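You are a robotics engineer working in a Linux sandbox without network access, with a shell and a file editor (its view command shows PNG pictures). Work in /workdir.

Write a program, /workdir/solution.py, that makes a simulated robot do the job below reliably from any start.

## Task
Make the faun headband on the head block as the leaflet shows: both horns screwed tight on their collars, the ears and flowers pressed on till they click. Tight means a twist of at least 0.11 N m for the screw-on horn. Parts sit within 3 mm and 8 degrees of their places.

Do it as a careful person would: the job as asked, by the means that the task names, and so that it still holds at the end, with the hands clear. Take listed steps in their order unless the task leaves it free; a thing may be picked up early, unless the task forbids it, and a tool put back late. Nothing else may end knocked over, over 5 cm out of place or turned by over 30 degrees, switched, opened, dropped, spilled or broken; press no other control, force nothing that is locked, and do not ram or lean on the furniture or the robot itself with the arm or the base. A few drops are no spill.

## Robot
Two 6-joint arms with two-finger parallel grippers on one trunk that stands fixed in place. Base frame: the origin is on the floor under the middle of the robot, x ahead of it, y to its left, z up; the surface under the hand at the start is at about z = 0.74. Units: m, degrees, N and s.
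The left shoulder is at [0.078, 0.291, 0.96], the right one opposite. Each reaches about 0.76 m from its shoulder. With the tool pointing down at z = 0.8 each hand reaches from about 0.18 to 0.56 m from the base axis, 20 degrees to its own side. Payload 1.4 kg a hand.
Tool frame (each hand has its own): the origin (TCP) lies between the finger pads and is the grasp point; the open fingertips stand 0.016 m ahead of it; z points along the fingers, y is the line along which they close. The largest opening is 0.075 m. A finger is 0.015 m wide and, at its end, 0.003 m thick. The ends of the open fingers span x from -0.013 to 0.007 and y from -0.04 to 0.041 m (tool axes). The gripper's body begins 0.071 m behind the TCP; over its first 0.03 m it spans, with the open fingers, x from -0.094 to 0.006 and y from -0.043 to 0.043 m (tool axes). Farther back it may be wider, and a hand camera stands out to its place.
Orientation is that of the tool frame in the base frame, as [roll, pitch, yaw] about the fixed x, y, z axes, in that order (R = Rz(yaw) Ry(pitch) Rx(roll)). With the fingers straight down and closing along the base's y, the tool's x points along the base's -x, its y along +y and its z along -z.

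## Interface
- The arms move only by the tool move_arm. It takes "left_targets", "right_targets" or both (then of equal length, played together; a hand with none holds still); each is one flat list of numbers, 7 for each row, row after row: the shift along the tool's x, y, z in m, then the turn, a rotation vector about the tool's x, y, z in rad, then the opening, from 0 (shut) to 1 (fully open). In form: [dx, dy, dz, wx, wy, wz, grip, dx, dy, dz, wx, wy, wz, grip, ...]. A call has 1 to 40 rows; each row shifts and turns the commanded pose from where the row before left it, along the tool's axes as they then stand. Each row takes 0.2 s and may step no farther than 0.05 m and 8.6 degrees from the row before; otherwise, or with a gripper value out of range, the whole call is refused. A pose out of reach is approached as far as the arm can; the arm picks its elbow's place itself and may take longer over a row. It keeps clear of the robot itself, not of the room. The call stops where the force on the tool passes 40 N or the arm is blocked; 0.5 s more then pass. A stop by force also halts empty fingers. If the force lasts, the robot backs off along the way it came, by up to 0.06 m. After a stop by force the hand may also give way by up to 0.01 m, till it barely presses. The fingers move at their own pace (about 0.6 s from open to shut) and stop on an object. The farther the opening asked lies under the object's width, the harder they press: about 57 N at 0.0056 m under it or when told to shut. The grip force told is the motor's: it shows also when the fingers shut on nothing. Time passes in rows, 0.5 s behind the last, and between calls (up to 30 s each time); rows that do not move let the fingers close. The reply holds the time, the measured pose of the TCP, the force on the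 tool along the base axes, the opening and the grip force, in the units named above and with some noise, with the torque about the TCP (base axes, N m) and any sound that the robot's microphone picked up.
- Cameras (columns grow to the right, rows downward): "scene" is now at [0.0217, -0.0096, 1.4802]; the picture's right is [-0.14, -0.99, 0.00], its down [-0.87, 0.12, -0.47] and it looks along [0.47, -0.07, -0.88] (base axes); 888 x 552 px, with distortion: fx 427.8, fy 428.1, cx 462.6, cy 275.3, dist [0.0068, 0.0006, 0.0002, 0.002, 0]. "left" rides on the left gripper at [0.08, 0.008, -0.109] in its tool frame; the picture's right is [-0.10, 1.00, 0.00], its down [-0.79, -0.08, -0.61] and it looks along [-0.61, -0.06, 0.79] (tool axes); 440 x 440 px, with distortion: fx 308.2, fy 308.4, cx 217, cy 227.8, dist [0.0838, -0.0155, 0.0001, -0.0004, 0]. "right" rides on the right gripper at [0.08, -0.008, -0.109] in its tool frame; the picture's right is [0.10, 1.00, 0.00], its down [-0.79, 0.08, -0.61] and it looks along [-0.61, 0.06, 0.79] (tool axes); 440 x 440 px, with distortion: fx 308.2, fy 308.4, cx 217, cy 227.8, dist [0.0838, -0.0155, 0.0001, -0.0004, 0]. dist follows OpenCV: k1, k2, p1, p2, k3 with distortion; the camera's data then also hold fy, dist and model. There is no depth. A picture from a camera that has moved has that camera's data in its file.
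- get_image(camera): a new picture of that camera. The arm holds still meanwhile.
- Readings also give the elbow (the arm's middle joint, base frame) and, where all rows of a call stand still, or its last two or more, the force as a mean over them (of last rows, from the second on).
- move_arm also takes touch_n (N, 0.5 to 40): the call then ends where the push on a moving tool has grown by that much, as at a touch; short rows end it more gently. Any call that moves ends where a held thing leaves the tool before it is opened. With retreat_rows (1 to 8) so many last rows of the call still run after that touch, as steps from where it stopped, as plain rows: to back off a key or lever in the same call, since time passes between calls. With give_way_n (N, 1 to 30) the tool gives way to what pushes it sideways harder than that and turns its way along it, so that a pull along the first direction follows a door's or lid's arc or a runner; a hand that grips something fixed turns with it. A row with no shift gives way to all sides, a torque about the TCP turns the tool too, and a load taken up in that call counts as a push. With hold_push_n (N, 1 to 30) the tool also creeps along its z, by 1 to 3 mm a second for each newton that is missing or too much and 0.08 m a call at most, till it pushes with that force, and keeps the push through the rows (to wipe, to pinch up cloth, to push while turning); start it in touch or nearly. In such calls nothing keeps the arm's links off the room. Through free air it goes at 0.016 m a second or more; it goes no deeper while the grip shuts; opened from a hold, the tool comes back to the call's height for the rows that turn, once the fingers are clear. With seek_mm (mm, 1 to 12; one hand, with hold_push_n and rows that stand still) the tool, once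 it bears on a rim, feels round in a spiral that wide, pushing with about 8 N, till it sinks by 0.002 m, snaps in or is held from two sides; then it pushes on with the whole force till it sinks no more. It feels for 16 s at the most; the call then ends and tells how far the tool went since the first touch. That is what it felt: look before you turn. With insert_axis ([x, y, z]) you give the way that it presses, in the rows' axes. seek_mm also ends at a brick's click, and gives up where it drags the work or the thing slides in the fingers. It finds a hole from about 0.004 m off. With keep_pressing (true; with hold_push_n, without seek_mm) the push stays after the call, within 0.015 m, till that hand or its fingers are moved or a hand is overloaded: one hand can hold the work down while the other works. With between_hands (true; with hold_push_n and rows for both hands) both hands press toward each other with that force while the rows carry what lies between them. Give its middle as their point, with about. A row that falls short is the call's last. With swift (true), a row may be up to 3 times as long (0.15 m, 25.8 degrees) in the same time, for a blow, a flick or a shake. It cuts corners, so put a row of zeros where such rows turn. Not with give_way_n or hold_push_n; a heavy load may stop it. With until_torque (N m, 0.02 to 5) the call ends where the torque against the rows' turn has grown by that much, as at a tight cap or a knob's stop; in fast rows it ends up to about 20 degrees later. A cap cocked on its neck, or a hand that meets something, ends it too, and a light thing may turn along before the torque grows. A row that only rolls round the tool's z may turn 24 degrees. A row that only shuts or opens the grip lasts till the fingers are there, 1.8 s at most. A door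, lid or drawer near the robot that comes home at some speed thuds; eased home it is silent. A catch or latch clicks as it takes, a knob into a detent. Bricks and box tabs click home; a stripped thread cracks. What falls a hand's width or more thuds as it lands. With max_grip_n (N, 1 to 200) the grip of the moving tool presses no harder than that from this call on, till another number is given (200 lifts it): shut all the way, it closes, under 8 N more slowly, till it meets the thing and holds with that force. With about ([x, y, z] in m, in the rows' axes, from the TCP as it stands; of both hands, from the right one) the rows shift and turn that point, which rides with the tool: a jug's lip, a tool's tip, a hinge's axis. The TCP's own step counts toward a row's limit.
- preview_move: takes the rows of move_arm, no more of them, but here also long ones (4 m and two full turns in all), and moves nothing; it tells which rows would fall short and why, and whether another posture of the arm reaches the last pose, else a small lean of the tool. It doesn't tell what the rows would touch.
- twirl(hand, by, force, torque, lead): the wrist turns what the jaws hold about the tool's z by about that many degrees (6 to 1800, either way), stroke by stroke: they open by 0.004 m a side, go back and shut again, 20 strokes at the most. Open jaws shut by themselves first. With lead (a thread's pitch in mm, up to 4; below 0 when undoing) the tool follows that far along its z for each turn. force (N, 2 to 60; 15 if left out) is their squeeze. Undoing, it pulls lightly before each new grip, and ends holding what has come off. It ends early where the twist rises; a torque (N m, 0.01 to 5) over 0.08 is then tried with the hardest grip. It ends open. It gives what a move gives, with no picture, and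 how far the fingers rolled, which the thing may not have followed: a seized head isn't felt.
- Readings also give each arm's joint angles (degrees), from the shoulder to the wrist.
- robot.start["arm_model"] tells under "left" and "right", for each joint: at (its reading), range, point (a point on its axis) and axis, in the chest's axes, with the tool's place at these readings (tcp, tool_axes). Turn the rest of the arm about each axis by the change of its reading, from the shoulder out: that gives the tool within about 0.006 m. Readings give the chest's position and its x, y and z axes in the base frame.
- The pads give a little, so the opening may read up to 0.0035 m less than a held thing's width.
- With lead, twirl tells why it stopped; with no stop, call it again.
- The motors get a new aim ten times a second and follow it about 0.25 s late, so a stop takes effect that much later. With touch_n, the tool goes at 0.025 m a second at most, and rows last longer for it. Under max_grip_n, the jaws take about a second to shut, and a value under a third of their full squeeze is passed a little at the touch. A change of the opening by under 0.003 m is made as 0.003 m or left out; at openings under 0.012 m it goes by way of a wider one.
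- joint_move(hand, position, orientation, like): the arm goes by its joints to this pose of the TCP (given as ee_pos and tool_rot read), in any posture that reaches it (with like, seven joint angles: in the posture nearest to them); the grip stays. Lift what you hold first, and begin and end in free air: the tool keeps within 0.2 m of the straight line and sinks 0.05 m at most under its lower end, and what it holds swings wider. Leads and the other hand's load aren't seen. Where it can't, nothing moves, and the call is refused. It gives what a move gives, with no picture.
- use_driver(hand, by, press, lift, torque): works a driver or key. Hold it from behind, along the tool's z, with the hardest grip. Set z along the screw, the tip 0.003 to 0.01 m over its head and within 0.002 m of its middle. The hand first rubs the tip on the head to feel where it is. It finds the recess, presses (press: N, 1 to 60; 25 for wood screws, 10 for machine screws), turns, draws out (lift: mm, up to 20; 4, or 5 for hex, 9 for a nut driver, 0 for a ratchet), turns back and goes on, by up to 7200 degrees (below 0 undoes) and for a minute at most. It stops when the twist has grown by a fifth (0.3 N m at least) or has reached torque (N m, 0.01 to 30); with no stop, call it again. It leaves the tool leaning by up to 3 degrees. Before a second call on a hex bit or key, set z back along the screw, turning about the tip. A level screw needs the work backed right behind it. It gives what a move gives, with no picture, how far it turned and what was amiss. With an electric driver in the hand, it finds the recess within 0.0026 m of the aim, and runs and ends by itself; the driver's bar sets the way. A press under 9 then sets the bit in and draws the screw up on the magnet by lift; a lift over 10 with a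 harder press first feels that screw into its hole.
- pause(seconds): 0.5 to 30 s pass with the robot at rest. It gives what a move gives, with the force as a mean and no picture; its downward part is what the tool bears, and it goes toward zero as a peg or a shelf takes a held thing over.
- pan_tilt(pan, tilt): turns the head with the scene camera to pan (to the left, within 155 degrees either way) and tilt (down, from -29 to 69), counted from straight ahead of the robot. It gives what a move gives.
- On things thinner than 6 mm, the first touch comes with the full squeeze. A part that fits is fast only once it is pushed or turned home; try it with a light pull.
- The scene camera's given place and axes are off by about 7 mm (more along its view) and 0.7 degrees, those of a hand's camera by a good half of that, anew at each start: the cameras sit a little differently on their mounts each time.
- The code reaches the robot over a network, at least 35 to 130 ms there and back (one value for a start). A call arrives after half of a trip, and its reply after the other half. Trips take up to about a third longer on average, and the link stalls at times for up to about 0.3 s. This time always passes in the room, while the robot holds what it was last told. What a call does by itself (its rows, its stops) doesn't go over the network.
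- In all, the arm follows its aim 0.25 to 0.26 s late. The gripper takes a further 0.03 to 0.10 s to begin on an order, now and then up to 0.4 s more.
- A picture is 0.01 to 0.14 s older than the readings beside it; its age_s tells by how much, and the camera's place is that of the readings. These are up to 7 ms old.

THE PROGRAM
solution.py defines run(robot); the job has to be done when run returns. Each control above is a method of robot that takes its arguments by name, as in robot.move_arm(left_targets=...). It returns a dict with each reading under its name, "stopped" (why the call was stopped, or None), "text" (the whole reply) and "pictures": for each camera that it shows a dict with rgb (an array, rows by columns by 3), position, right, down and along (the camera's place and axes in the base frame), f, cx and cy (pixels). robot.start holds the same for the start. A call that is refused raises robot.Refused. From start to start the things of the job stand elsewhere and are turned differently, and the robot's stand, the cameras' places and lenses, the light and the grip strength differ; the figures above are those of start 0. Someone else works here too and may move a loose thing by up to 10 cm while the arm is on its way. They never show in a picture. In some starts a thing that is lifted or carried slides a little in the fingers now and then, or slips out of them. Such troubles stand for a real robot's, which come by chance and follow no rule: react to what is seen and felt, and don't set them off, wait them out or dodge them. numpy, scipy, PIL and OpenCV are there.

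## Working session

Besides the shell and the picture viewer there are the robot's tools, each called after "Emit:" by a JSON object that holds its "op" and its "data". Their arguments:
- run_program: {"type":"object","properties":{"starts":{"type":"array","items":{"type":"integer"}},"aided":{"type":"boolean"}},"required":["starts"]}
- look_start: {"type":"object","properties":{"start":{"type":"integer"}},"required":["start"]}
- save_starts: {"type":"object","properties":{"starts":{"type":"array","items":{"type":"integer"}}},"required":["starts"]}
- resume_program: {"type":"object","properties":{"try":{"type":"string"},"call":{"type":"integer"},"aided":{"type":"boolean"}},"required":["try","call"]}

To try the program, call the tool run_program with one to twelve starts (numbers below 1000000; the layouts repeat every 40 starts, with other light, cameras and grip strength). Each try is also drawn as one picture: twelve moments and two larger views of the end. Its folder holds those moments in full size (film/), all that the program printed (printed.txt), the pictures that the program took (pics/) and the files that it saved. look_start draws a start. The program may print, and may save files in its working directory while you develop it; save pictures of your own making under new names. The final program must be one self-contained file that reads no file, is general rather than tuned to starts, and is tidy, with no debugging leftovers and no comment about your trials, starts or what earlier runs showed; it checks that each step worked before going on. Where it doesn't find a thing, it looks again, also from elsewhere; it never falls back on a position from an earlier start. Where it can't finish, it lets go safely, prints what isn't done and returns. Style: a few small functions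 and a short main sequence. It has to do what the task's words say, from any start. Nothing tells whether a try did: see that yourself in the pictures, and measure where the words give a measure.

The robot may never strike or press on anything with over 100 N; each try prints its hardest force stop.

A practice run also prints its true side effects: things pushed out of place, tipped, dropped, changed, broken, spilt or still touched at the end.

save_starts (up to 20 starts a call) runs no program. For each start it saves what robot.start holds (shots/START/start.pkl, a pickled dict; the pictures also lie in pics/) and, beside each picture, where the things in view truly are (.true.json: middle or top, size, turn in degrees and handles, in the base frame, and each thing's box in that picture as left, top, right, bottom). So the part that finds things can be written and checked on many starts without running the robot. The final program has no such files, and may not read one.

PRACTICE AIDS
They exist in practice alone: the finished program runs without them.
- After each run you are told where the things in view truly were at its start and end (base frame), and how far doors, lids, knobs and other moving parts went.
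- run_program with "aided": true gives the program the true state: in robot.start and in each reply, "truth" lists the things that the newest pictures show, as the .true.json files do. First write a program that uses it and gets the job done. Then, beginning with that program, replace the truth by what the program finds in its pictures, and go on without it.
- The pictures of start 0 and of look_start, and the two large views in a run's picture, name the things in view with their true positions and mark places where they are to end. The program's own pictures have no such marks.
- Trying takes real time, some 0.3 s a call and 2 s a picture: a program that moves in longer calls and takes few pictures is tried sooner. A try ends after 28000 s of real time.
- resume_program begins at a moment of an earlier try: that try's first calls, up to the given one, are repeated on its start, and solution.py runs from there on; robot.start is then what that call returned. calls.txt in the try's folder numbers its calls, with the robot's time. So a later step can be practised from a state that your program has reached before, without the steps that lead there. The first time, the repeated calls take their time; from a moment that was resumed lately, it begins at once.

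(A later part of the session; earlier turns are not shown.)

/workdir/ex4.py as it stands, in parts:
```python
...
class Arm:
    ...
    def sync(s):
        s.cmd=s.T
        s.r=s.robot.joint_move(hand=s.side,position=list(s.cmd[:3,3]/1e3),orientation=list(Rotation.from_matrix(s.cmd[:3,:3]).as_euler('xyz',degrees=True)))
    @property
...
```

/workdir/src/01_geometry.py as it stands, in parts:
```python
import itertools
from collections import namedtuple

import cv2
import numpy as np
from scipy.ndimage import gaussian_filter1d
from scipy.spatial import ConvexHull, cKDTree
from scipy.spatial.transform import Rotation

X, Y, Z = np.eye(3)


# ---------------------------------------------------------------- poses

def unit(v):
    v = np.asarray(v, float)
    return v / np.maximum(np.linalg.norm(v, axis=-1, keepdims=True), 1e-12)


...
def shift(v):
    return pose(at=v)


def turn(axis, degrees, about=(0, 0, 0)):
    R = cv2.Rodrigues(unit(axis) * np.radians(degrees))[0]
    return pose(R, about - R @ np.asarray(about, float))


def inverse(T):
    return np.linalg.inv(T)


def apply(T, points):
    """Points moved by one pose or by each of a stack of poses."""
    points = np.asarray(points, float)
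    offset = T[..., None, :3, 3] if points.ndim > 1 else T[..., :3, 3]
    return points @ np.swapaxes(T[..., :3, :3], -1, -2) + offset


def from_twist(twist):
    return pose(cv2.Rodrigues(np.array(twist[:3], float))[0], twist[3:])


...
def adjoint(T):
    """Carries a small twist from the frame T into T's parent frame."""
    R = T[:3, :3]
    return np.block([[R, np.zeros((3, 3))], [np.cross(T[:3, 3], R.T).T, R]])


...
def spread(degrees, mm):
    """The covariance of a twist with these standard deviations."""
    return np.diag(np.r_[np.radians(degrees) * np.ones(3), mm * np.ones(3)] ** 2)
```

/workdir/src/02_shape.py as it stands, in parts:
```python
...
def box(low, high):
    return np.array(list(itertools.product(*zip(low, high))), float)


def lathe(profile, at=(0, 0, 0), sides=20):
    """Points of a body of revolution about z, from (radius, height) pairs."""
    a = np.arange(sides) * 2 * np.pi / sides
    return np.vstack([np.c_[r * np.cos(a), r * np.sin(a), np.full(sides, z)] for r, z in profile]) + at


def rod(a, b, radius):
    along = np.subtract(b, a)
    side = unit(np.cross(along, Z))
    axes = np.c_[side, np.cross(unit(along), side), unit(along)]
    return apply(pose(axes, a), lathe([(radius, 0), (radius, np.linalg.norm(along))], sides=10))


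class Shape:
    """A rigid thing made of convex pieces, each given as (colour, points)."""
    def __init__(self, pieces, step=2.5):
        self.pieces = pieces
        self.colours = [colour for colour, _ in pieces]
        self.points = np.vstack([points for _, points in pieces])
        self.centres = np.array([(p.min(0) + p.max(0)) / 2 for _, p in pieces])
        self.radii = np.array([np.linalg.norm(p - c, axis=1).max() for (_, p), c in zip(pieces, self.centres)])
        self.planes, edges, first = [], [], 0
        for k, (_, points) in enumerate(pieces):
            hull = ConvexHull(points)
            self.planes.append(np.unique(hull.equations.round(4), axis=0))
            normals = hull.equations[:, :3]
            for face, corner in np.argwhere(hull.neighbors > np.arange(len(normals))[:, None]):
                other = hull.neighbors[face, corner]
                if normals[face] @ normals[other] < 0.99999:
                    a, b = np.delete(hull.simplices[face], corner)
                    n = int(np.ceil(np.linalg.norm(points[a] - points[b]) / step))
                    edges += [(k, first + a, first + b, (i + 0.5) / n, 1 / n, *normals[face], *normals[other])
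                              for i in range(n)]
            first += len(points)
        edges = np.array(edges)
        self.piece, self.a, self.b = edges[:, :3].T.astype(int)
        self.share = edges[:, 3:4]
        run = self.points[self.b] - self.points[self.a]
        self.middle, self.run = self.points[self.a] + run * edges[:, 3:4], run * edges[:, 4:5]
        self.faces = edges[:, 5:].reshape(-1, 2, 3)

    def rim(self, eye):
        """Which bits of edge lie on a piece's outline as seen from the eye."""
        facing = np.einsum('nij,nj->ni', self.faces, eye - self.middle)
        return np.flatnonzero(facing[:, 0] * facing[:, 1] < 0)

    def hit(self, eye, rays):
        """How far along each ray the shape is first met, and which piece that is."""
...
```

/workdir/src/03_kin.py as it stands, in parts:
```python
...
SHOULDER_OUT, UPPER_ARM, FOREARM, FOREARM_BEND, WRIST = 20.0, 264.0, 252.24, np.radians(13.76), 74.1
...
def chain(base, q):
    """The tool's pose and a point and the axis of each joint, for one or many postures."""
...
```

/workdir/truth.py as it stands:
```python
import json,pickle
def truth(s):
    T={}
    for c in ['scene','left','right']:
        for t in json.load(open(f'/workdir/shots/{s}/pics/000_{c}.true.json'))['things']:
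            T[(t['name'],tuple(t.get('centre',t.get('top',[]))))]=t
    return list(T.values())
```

View /workdir/v/m.png

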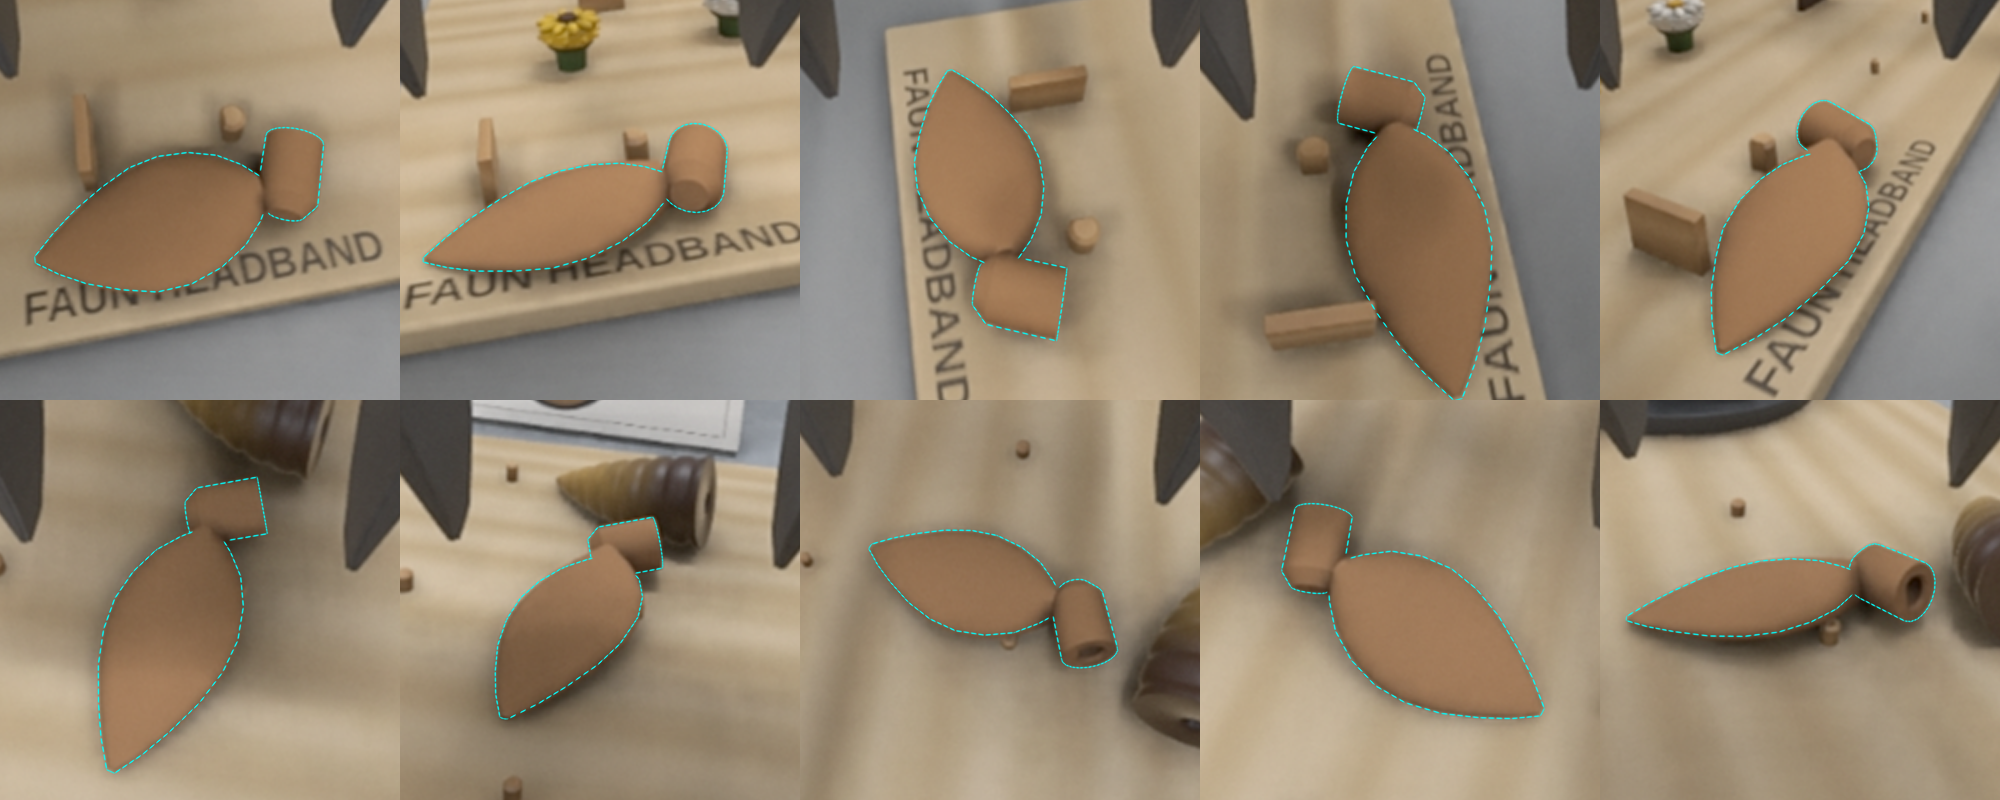

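```bash
cd /workdir && python3 - <<'E'
s=open('src/01_geometry.py').read()
s=s.replace('''import itertools
from collections import namedtuple

import cv2
import numpy as np
from scipy.ndimage import gaussian_filter1d
''','''"""Makes the faun headband on the head block. Lengths are in millimetres, forces in newtons.

Outlines of solid models are fitted to the pictures. One Kalman filter holds the poses of all things together
with the errors of arms and cameras, so each picture also calibrates the robot.
"""
import itertools
from collections import namedtuple
from functools import cached_property, lru_cache

import cv2
import numpy as np
from scipy.linalg import block_diag
from scipy.ndimage import gaussian_filter1d
''').replace('''X, Y, Z = np.eye(3)
''','''X, Y, Z = np.eye(3)


class Trouble(Exception):
    """A step did not go as planned."""
''')
open('src/01_geometry.py','w').write(s)
s=open('src/02_shape.py').read()
s=s.replace('''    side = unit(np.cross(along, Z))
''','''    side = unit(np.cross(along, Z + 1e-3 * Y))
''').replace('''        self.centres = np''','''        self.centre = (self.points.min(0) + self.points.max(0)) / 2
        self.radius = np.linalg.norm(self.points - self.centre, axis=1).max()
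        self.centres = np''').replace("self.colours = [colour for colour, _ in pieces]","self.colours = np.array([colour for colour, _ in pieces])").replace("        self.pieces = pieces\n","        self.pieces, self.step = pieces, step\n")
s=s.replace('''    def rim(self, eye):''','''    @cached_property
    def skin(self):
        """Points spread all over the surface."""
        found = [self.points]
        for _, points in self.pieces:
            for corners in points[ConvexHull(points).simplices]:
                n = int(np.linalg.norm(corners - np.roll(corners, 1, 0), axis=1).max() / self.step) + 1
                i, j = np.triu_indices(n + 1)
                found.append(np.c_[i, j - i, n - j] @ corners / n)
        found = np.vstack(found)
        return found[np.unique(np.round(found / self.step * 1.3), axis=0, return_index=True)[1]]

    def rim(self, eye):''')
open('src/02_shape.py','w').write(s)
E
cat > src/04_models.py <<'E'


# ---------------------------------------------------------------- what the things look like

# Mean and scatter of log brightness, log red/green and log green/blue. 'none' only hides what lies behind it.
COLOURS = {
    'board': ((5.00, 0.17, 0.33), (0.35, 0.05, 0.10)),
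    'peg': ((4.55, 0.33, 0.50), (0.35, 0.10, 0.15)),
    'head': ((4.70, 0.33, 0.55), (0.40, 0.06, 0.14)),
    'dark': ((3.90, 0.00, 0.00), (0.45, 0.06, 0.08)),
    'hand': ((3.70, 0.03, 0.03), (0.50, 0.10, 0.14)),
    'steel': ((4.80, 0.02, 0.02), (0.50, 0.07, 0.08)),
    'brown': ((3.90, 0.35, 0.15), (0.45, 0.10, 0.10)),
    'green': ((4.10, -0.25, 0.55), (0.50, 0.12, 0.20)),
    'moss': ((4.50, -0.25, 0.55), (0.50, 0.12, 0.20)),
    'root': ((3.90, 0.35, 0.30), (0.45, 0.10, 0.20)),
    'horn': ((4.40, 0.27, 0.70), (0.40, 0.07, 0.25)),
    'ear': ((4.70, 0.38, 0.35), (0.35, 0.07, 0.10)),
    'yellow': ((4.40, 0.25, 1.30), (0.50, 0.10, 0.40)),
    'white': ((5.10, 0.00, 0.03), (0.30, 0.04, 0.06)),
    'red': ((3.30, 1.40, 0.00), (0.60, 0.40, 0.20)),
    'pink': ((4.10, 0.70, -0.25), (0.50, 0.20, 0.12)),
}
BOARD_HALF, BOARD_THICK = np.array([135.0, 420.0]), 9.0
REST, COLLAR_THICK = 38.4, 9.4
STUD, EAR_PEG, CROWN = np.array([0, 41.1, 113.4]), np.array([0, 86.0, 65.3]), np.array([0, 0, 117.7])
VINE = np.array([(-47.1, 0, 111.6), (-44.1, 34.1, 105.6), (-35.1, 66.1, 88.6)])
MIRROR = np.array([1, -1, 1])


def both_sides(pieces):
    return pieces + [(colour, points * MIRROR) for colour, points in pieces]


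def post(at, radius, height):
    return lathe([(radius, 0), (radius, height - 1), (radius - 0.8, height)], at, sides=10)


def stand_pieces():
    """The head block with its two rests, and the holders on the board around it."""
    dome = [(np.cos(a), 85.3 + 65.2 * np.sin(a) ** 1.04) for a in np.radians(np.linspace(0, 87, 12))]
    cheek = np.array([(x, y, z) for x, z in ((12, REST), (21.5, REST), (17.7, 65), (22, 65)) for y in (60, 78)])
    side = [('dark', cheek), ('dark', cheek * (-1, 1, 1)), ('dark', box((-21.5, 62, 32), (21.5, 78.7, REST))),
            ('peg', post((-85.4, 335, 0), 4.3, 9)), ('peg', box((-97, 377.5, 0), (-74, 381.7, 17.5))),
            *[('peg', post((-90, y, 0), 2, 4)) for y in (140, 200, 260)]]
    return [('head', lathe([(1, 30.5), *dome], sides=40) * (76, 66, 1)), ('dark', lathe([(40, 12), (40, 31)])),
            ('dark', lathe([(81.7, 0), (81.7, 11), (78.5, 12.7)], sides=48)), *both_sides(side),
            *[('peg', box((x - 4.3, y - 11.5, 0), (x + 4.3, y + 11.5, 18.5))) for x in (57, 93) for y in (187.3, 323.3)],
            *[('peg', post((75, y, 0), 2.7, 7)) for y in (-160, -245)],
            *[('peg', post((-20, y, 0), 3, 5)) for y in (-150, -220)]]


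def band_shape():
    bow = [(70 * np.cos(a), 45.3 + 69.6 * np.sin(a), np.cos(a), np.sin(a)) for a in np.radians(range(0, 91, 10))]
    cuts = [[(x, y - d * ny, z - d * nz) for x in (-13, 13) for d in (0, 3.3)] for y, z, ny, nz in [(70, 0, 1, 0), *bow]]
    boss = lathe([(11.4, 0), (11.4, -14.3)], sides=24)
    boss[24:, 2] -= 0.8 * boss[24:, 1]
    twig = [*(VINE - 9.9 * Z), (-23.9, 72.1, 67.9), (-11.5, 71.2, 58.2)]
    leaf = np.array([(0, -2.7, 0), (0, 2.7, 0), (13.6, -3, 0), (13.6, 3, 0), (17.6, 0, 0), (13.6, 0, 2), (13.6, 0, -2)])
    side = [('brown', np.vstack(pair)) for pair in zip(cuts, cuts[1:])]
    side += [('brown', boss + STUD), ('steel', post(STUD, 3, 18.8)),
             ('brown', box((-8.8, 66, 60.3), (8.8, 95, 65.3))), ('steel', post(EAR_PEG, 3.3, 11))]
    side += [('green', rod(a, b, 2.5)) for a, b in zip(twig, twig[1:])]
    side += [('green', apply(turn(Z, 180 - yaw), leaf) + VINE[k] - 7 * Z)
             for k, yaw in ((0, 38), (1, -18), (1, 58), (2, 2), (2, 78))]
    knots = [*VINE, *(VINE[1:] * MIRROR)]
    return Shape([*both_sides(side), ('green', lathe([(5.1, -4), (5.1, 0)], CROWN)),
                  *[('green', lathe([(5.5, -10), (5.5, 0)], at)) for at in knots],
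                  *[('steel', post(at, 1.5, 8.2)) for at in [*knots, CROWN]]])


def horn_shape():
    middle = np.c_[(0, 0, 1, 3.5, 7.3, 12.7, 19.6, 26.8), np.zeros(8), np.linspace(0, 74, 8)]
    along = [Z, *unit(np.gradient(middle, axis=0))[1:]]
    rings = [apply(pose(np.c_[np.cross(Y, z), Y, z], at), lathe([(r, 0)]))
             for at, z, r in zip(middle, along, (17.1, 16.3, 14.9, 13, 10.6, 7.6, 4.5, 1.1))]
    return Shape([('root' if k < 2 else 'horn', np.vstack(rings[k:k + 2])) for k in range(7)])


def ear_shape(side):
    widths = (3.4, 8.2, 13.2, 16.8, 18.5, 17.6, 14.6, 10.2, 5.8, 1)
    leaf = lathe(zip(widths, (0, 4, 10, 18, 27, 36, 45, 54, 61, 67.1)), sides=16) * (0.3, 1, 1)
    return Shape([('ear', lathe([(8.5, 0), (8.5, 18), (5, 22.1)])),
                  ('ear', apply(LEAF, leaf) * (1, side, 1))])


def flower_shape(colour, bloom):
    return Shape([('green', lathe([(6.2, 0), (6.9, bloom[0][1])])), (colour, lathe(bloom))])


# Along a finger: tool z, its far edge in tool x, and its inner and outer face.
FINGER = np.array([(-74, -92, 1.2, 26), (-58, -92, 1.2, 25), (-44, -57.4, 0.9, 19.5), (-29, -37.8, 0.6, 13.3),
                   (-14, -27.5, 0.3, 7.1), (12.6, -4.9, -0.3, 2.45)])


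@lru_cache(maxsize=40)
def hand_shape(opening):
    cuts = [[(x, y + opening / 2, z) for x in (far, 7.1) for y in faces] for z, far, *faces in FINGER]
    finger = [('hand' if k else 'none', np.vstack(cuts[k:k + 2])) for k in range(5)]
    return Shape([*both_sides(finger), ('none', box((-94, -45, -92), (9, 45, -58))),
                  ('none', lathe([(32, -200), (32, -92)], (-44, 0, 0))), ('none', box((64, -24, -136), (104, 24, -112)))], 4)


LEAF = shift((1.1, 6.6, 16.2)) @ turn(X, -62.3)
ROSE, DAISY = [(8.6, 11.3), (12.2, 14.6), (13.5, 21), (8.2, 23.9)], [(8.3, 12), (11.8, 14), (12.4, 20.8), (5.9, 22.8)]
STAND = Shape(stand_pieces(), 4)
BOARD = Shape([*STAND.pieces, *[('board', box((x, y, -BOARD_THICK), (x + 134.5, y + 140, 0)))
                                for x in (-134.5, 0) for y in range(-420, 420, 140)]], 5)
BAND, HORN = band_shape(), horn_shape()
COLLAR = Shape([('moss', lathe([(18.1, 0), (20.1, 2.8), (19.6, 6.5), (14, COLLAR_THICK)], sides=32))])
LINKS = [Shape([('none', lathe([(45, -35), (45, length + 35)], sides=10))], 15) for length in (UPPER_ARM, FOREARM, WRIST)]
E
cat > src/05_belief.py <<'E'


# ---------------------------------------------------------------- what is known, and how well

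class Belief:
    """One covariance over the errors of all frames."""

    def __init__(self):
        self.cov, self.frames = np.zeros((0, 0)), []

    def add(self, frame, doubt):
        self.frames.append(frame)
        self.cov = block_diag(self.cov, doubt)
        return slice(len(self.cov) - len(doubt), len(self.cov))

    def states(self):
        return [frame.state for frame in self.frames]

    def correct(self, states, step):
        for frame, state in zip(self.frames, states):
            frame.correct(state, step[frame.span])

    def gain(self, slope, weight):
        shared = self.cov @ slope.T
        return shared @ np.linalg.inv(np.eye(len(slope)) + weight @ slope @ shared)

    def narrow(self, slope, weight):
        self.cov = self.cov - self.gain(slope, weight) @ weight @ (slope @ self.cov)
        self.cov = (self.cov + self.cov.T) / 2

    def restate(self, span, slope, doubt=0):
        """Replaces some errors by a mix of the present ones, plus new doubt."""
        self.cov[span] = slope @ self.cov
        self.cov[:, span] = self.cov @ slope.T
        self.cov[span, span] += doubt


class Frame:
    """An uncertain pose that rides on a parent frame."""

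    def __init__(self, belief, parent, state, doubt, shape=None):
        self.belief, self.parent, self.state, self.shape = belief, parent, state, shape
        self.span = belief.add(self, doubt)

    @property
    def pose(self):
        return self.parent.pose @ self.state if self.parent else self.state

    @property
    def centre(self):
        return apply(self.pose, self.shape.centre)

    def correct(self, state, step):
        self.state = state @ from_twist(step)

    def slope(self):
        """The twist of this frame for each error in the belief."""
        own = np.eye(6, len(self.belief.cov), self.span.start)
        return own + adjoint(inverse(self.state)) @ self.parent.slope() if self.parent else own

    def slope_from(self, other):
        return self.slope() - adjoint(inverse(self.pose) @ other.pose) @ other.slope()

    def ride_on(self, parent):
        self.belief.restate(self.span, self.slope_from(parent))
        self.parent, self.state = parent, inverse(parent.pose) @ self.pose

    def loosen(self, degrees, mm, about=None):
        """Allows for a move along the parent's axes, turning about the middle or a given point of this frame."""
        carry = adjoint(pose(self.state[:3, :3].T, self.shape.centre if about is None else about))
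        self.belief.cov[self.span, self.span] += carry @ spread(degrees, mm) @ carry.T

    def put(self, parent, T, degrees, mm):
        """Forgets what was known of this frame and starts anew from a pose in the base frame."""
        self.parent, self.state = parent, inverse(parent.pose) @ T if parent else T
        self.belief.restate(self.span, np.zeros((6, len(self.belief.cov))))
        self.loosen(degrees, mm)
E
cat > src/06_vision.py <<'E'


# ---------------------------------------------------------------- seeing

def sample(image, at):
    flat = np.clip(at, -9, 9999).reshape(len(at), -1, 2).astype(np.float32)
    return cv2.remap(image, flat, None, cv2.INTER_LINEAR).reshape(at.shape[:-1] + image.shape[2:])


def likeness(tones, colour):
    mean, scatter = np.float32(COLOURS[colour])
    return 1 / (1 + (((tones - mean) / scatter) ** 2).sum(-1) ** 2 / 50)


def camera_pose(picture):
    axes = Rotation.from_matrix(np.c_[picture['right'], picture['down'], picture['along']]).as_matrix()
    return pose(axes, 1000 * np.asarray(picture['position']))


class View:
    """One picture, freed of lens distortion. It holds as long as its camera does not move."""

    def __init__(self, picture, camera):
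        self.camera = camera
        self.f, self.c = np.array([picture['f'], picture.get('fy', picture['f'])]), np.array([picture['cx'], picture['cy']])
        self.size = np.array(picture['rgb'].shape[1::-1])
        K = np.r_[np.c_[np.diag(self.f), self.c], [Z]]
        at = cv2.initUndistortRectifyMap(K, np.array(picture.get('dist', np.zeros(5))), None, K, self.size, cv2.CV_32FC2)[0]
        self.rgb = cv2.remap(np.float32(picture['rgb']), at, None, cv2.INTER_CUBIC).clip(0, 255)
        self.valid = np.float32(((at > 3) & (at < self.size - 4)).all(-1))
        r, g, b = cv2.split(np.log(cv2.GaussianBlur(self.rgb, (0, 0), 0.8) + 8))
        self.tones = cv2.merge([(r + g + b) / 3, r - g, g - b])

    @property
    def eye(self):
        return self.camera.pose[:3, 3]

    def project(self, points):
        """Pixel and depth of points."""
        seen = apply(inverse(self.camera.pose), points)
        return seen[..., :2] / np.maximum(seen[..., 2:], 1) * self.f + self.c, seen[..., 2]

    def rays(self, pixels):
        flat = (pixels - self.c) / self.f
        return np.insert(flat, 2, 1, axis=-1) @ self.camera.pose[:3, :3].T

    def at_height(self, pixels, z):
        rays = self.rays(pixels)
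        return self.eye + rays * (z - self.eye[2]) / np.minimum(rays[..., 2:], -1e-3)

    def like(self, colour):
        return likeness(self.tones - self.camera.tint, colour)

    def paint(self, solids, corner=(0, 0), size=None, scale=1.0):
        """A picture of colour numbers for (shape, pose) pairs; 0 is empty, 255 is 'none'."""
        image, patches = np.zeros((self.size if size is None else size)[::-1], np.uint8), []
        for shape, T in solids:
            pixels, depth = self.project(apply(T, shape.points))
            pixels, first = np.int32((((pixels - corner + 0.5) * scale - 0.5) * 8).clip(-1e5, 1e5)), 0
            for colour, points in shape.pieces:
                span, first = slice(first, first + len(points)), first + len(points)
                if depth[span].min() > 5:
                    patches.append((depth[span].mean(), NUMBER.get(colour, 255), pixels[span]))
        for _, number, pixels in sorted(patches, key=lambda patch: -patch[0]):
            cv2.fillConvexPoly(image, cv2.convexHull(pixels), number, shift=3)
        return image

    def balance(self, solids):
        """Takes the camera's brightness and colour cast from the board."""
        board = self.tones[(self.paint(solids) == NUMBER['board']) & (self.valid > 0)]
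        board = board[likeness((board - self.camera.tint + COLOURS['board'][0]) / 2, 'board') > 0.5]
        if len(board) > 3000:
            self.camera.tint = np.float32(np.median(board, axis=0) - COLOURS['board'][0])

    def search(self, shape, poses, reach, hidden):
        """Slides each pose across the picture by up to `reach` pixels: the best match, its pose and its slide."""
        pixels = self.project(apply(np.array(poses), shape.points))[0].reshape(-1, 2).clip(-20, self.size + 20)
        extent = np.ptp(pixels, axis=0).max()
        scale = min(1.0, max(60 / (extent + 1), 0.35))
        corner, slack = pixels.min(0) - 5 / scale, int(reach * scale) + 1
        size = np.int32(np.ptp(pixels, axis=0) * scale) + 11
        grid = corner + (np.dstack(np.meshgrid(*map(np.arange, size + 2 * slack))) - slack + 0.5) / scale - 0.5
        tones, shown = sample(self.tones, grid) - self.camera.tint, sample(self.valid * ~hidden, grid)
        maps = {colour: (likeness(tones, colour) - 0.4) * shown for colour in set(shape.colours) - {'none'}}
        best = -1, poses[0], np.zeros(2)
        for T in poses:
            image = self.paint([(shape, T)], corner, size, scale)
            around = cv2.dilate(image, np.ones((9, 9))) * (cv2.dilate(image, np.ones((3, 3))) == 0)
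            inside, outside = np.count_nonzero(image % 255) + 1, np.count_nonzero(around % 255) + 1
            match = sum(cv2.matchTemplate(found, np.float32((image == NUMBER[colour]) / inside - (around == NUMBER[colour]) / outside),
                                          cv2.TM_CCORR) for colour, found in maps.items())
            _, score, _, at = cv2.minMaxLoc(match)
            if score > best[0]:
                best = score, T, (np.array(at) - slack) / scale
        return best

    def outline(self, shape, T, others):
        """The bits of edge that should show against another colour: point, pixel, outward normal, length, colour."""
        bits = shape.rim(apply(inverse(T), self.eye))
        points = apply(T, shape.middle[bits])
        pixels, depth = self.project(points)
        keep = (depth > 20) & (sample(self.valid, pixels) > 0.9)
        bits, points, pixels, depth = bits[keep], points[keep], pixels[keep], depth[keep]
        run = self.project(points + shape.run[bits] @ T[:3, :3].T)[0] - pixels
        inward = self.project(points + unit(apply(T, shape.centres[shape.piece[bits]]) - points))[0] - pixels
        normals = unit(run)[:, ::-1] * (1, -1)
        normals *= -np.sign((normals * inward).sum(1, keepdims=True))
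        eye, rays = self.eye, self.rays(np.vstack([pixels - 1.2 * normals, pixels + 0.8 * normals, pixels + 2.5 * normals]))
        nearest, met = np.full(len(rays), np.inf), np.full(len(rays), '', 'U8')
        for solid, place in [(shape, T), *others]:
            far, piece = solid.hit(apply(inverse(place), eye), rays @ place[:3, :3])
            closer = far < nearest
            nearest[closer], met[closer] = far[closer], solid.colours[piece[closer]]
        own, met = shape.colours[shape.piece[bits]], met.reshape(3, -1)
        keep = (own != 'none') & (met[0] == own) & (met[1:] != own).all(0) & (nearest.reshape(3, -1)[2] > depth - 5)
        return shape.middle[bits[keep]], pixels[keep], normals[keep], np.linalg.norm(run[keep], axis=1).clip(0, 6), own[keep]

    def edges(self, pixels, normals, colours, reach):
        """The offset of the likeliest edge along each normal, and how good it is."""
        steps = np.arange(-int(2 * reach) - 6, int(2 * reach) + 7) / 2
        at = pixels[:, None] + steps[:, None] * normals[:, None]
        change = 2 * np.linalg.norm(gaussian_filter1d(sample(self.rgb, at), 1.4, axis=1, order=1), axis=2)
        tones, like = sample(self.tones, at) - self.camera.tint, np.zeros(change.shape)
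        for colour in set(colours):
            like[colours == colour] = likeness(tones[colours == colour], colour)
        here, before, after, steps = change[:, 6:-6], change[:, 5:-7], change[:, 7:-5], steps[6:-6]
        good = ((here >= before) & (here > after) & (here > 3)) * here / (here + 10) * sample(self.valid, at[:, 6:-6])
        good = good * (0.05 + like[:, 2:-10]) * (1.2 - like[:, 11:-1]) * np.exp(-0.85 * (steps / reach) ** 2)
        best = np.arange(len(good)), good.argmax(1)
        fine = (before - after)[best] / np.minimum((before + after - 2 * here)[best], -1e-6) / 4
        return np.where(good[best] > 0, steps[best[1]] + fine, 0), good[best]

    def fit(self, thing, others, least=0.4):
        """Pulls a thing's outline onto the picture and keeps the result if that share of it is met.

        Returns the share, or None where too little of the thing is in sight.
        """
        belief = thing.belief
        start, step = belief.states(), np.zeros(len(belief.cov))
        reach = share = None
        while reach is None or reach > 1.5:
            points, pixels, normals, lengths, colours = self.outline(thing.shape, thing.pose, others)
            if lengths.sum() < 25:
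                belief.correct(start, 0 * step)
                return share and 0.0
            relative, slope = inverse(self.camera.pose) @ thing.pose, thing.slope_from(self.camera)
            seen = apply(relative, points)
            pull = np.c_[normals * self.f, -(normals * self.f * seen[:, :2]).sum(1) / seen[:, 2]] / seen[:, 2:] @ relative[:3, :3]
            rows = np.c_[np.cross(points, pull), pull]
            if reach is None:
                reach = 3 + 3 * np.sqrt(((rows @ (slope @ belief.cov @ slope.T)) * rows).sum(1).mean())
            if reach > 16:
                offsets = normals @ self.search(thing.shape, [thing.pose], reach, self.covered(others, thing))[2]
                trust, reach = lengths / lengths.sum(), 16
            else:
                offsets, good = self.edges(pixels, normals, colours, max(reach, 2.5))
                trust = good * lengths / (1 + (4 * offsets / max(reach, 2.5)) ** 2) / max(reach, 2.5)
                share = lengths @ ((good > 0.1) & (abs(offsets) < 1.2)) / lengths.sum()
                reach *= 0.75
            weight, drive = rows.T @ (rows * trust[:, None]), rows.T @ (trust * offsets)
            damping = np.linalg.inv(np.eye(6) + weight @ self.flaw(points, relative))
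            weight = damping @ weight
            step = belief.gain(slope, weight) @ (damping @ drive + weight @ slope @ step)
            belief.correct(start, step)
        if share < least:
            belief.correct(start, 0 * step)
        else:
            belief.narrow(slope, weight)
        return share

    def flaw(self, points, relative):
        """The doubt that stays in any fit, since models and edges are slightly off."""
        middle = points.mean(0)
        ray = apply(relative, middle) @ relative[:3, :3]
        far, size = np.linalg.norm(ray), np.linalg.norm(points.std(0))
        blur = np.hypot(0.12, 0.2 * far / self.f[0])
        doubt = spread(np.degrees(blur / size), blur) + block_diag(np.zeros((3, 3)), np.outer(ray, ray) * (1.5 * blur / size) ** 2)
        return adjoint(shift(middle)) @ doubt @ adjoint(shift(middle)).T

    def covered(self, others, thing):
        """The pixels taken by other solids, as far as they may lie in front of the thing."""
        far = np.linalg.norm(thing.centre - self.eye)
        nearer = [(shape, T) for shape, T in others if shape is not BOARD and np.linalg.norm(apply(T, shape.centre) - self.eye) < far]
        return self.paint(nearer) > 0
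E
sed -i "s/^BOARD_HALF, BOARD_THICK/NUMBER = {colour: k + 1 for k, colour in enumerate(COLOURS)}\nBOARD_HALF, BOARD_THICK/" src/04_models.py
python3 - <<'E'
import pickle
st=pickle.load(open('/workdir/shots/0/start.pkl','rb')); print(st.keys()); print(st['arm_model']['right'])
from truth import *
import numpy as np
for s in range(40):
    T=truth(s); t={x['name']:x for x in T}
    h=t.get('head block') or t.get('headband board'); l=t.get('headband leaflet')
    if h and l: print(s,(1e3*(np.array(l['centre'])-h['centre'])).round()[:2],l['yaw'],l['size'],end=' | ')
E
```

```text
dict_keys(['stopped', 'text', 't', 'left_ee_pos', 'left_tool_rot', 'left_ft_force', 'left_wrist_torque', 'left_width', 'left_finger_force', 'left_joint angles', 'left_elbow', 'right_ee_pos', 'right_tool_rot', 'right_ft_force', 'right_wrist_torque', 'right_width', 'right_finger_force', 'right_joint angles', 'right_elbow', 'chest position', 'chest axes', 'head pan, tilt', 'pictures', 'arm_model'])
{'at': [-0.41, 26.76, 0.0, 93.73, 59.59, 89.54, -0.69], 'range': [[-148.0, 173.0], [-88.0, 118.0], [0.0, 0.0], [2.0, 175.0], [-88.0, 88.0], [2.0, 178.0], [-118.0, 118.0]], 'point': [[0.06, -0.3, -0.0409], [0.08, -0.3001, 0.0], [0.08, -0.3001, 0.0], [0.1989, -0.301, 0.2357], [0.4404, -0.3027, 0.1631], [0.4798, -0.303, 0.089], [0.4403, -0.3024, 0.0538]], 'axis': [[0.0, 0.0, 1.0], [0.0071, 1.0, 0.0], [0.0, 0.0, 0.0], [0.0071, 1.0, 0.0], [0.0071, 1.0, 0.0], [-1.0, 0.0071, 0.0015], [-0.0014, 0.008, -1.0]], 'slides': [False, False, False, False, False, False, False], 'tcp': [0.3961, -0.3016, -0.0772], 'tool_axes': [[-1.0, -0.0048, 0.0014], [-0.0048, 1.0, 0.008], [-0.0014, 0.008, -1.0]]}
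1 [276.   6.] -89.0 [0.42, 0.193, 0.265] | 8 [264.   0.] -92.0 [0.42, 0.193, 0.265] | 15 [276. -45.] -90.0 [0.42, 0.193, 0.265] | 
```

```bash
cd /workdir && cat >> src/03_kin.py <<'E'


def load(base, q):
    """The share of a typical full load that the arm's weight puts on each joint."""
    T, points, axes = chain(base, q)
    ends = np.concatenate([points[..., 2:, :], apply(T, (-30, 0, -80))[..., None, :]], -2)
    masses = np.array([1.25, 0.75, 0.3, 0.3, 0.7]) * (np.arange(5) >= np.arange(6)[:, None] - 1)
    lever = masses @ ends - masses.sum(1)[:, None] * points
    return (np.cross(Z, lever) * axes).sum(-1) / (1, 700, 600, 100, 40, 10)
E
cat > k5.py <<'E'
exec(open('dev.py').read()); exec(open('src/03_kin.py').read())
base=np.array([60,-300,960.])
for n in ('007_start31','007_start22'):
    c,f,REC=pickle.load(open(f'runs/{n}/rec.pkl','rb'))
    R=[r for r in REC if r['tag'] in('go','short') and r['side']=='right'][2:62]
    L=load(base,np.array([r['q'] for r in R])); print(L.min(0),L.max(0))
    for j in range(6):
        d=np.degrees([r['q'][j]-r['q0'][j] for r in R]); e=np.degrees([r['qc'][j]-r['q'][j] for r in R]); m=abs(d)>.7; s=np.sign(d)
        A=np.c_[s,s*abs(L[:,j]),L[:,j],s*0+1][m]; x=np.linalg.solve(A.T@A+.1*np.eye(4),A.T@e[m]); print(j,x,(A@x-e[m]).std().round(2))
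E
python3 k5.py
```

```text
[ 0.    0.33  0.86  0.09 -0.81 -0.02] [0.   1.26 1.09 1.42 0.96 0.02]
0 [0.4  0.   0.   0.13] 0.17
1 [ 0.35  0.56  0.07 -0.39] 0.24
2 [ 0.33  0.56 -0.29  0.21] 0.28
3 [ 0.51  0.26 -0.09  0.27] 0.29
4 [ 0.49  0.36 -0.35  0.21] 0.21
5 [ 0.66  0.04 -0.04  0.17] 0.17
[ 0.    0.34  0.86  0.09 -0.81 -0.02] [0.   1.25 1.09 1.42 0.95 0.02]
0 [0.45 0.   0.   0.04] 0.13
1 [ 0.3   0.7   0.06 -0.29] 0.19
2 [ 0.05  0.94 -0.42 -0.04] 0.22
3 [ 0.54  0.34 -0.05  0.43] 0.31
4 [ 0.61  0.28 -0.46  0.11] 0.17
5 [0.58 0.07 0.02 0.06] 0.16
```

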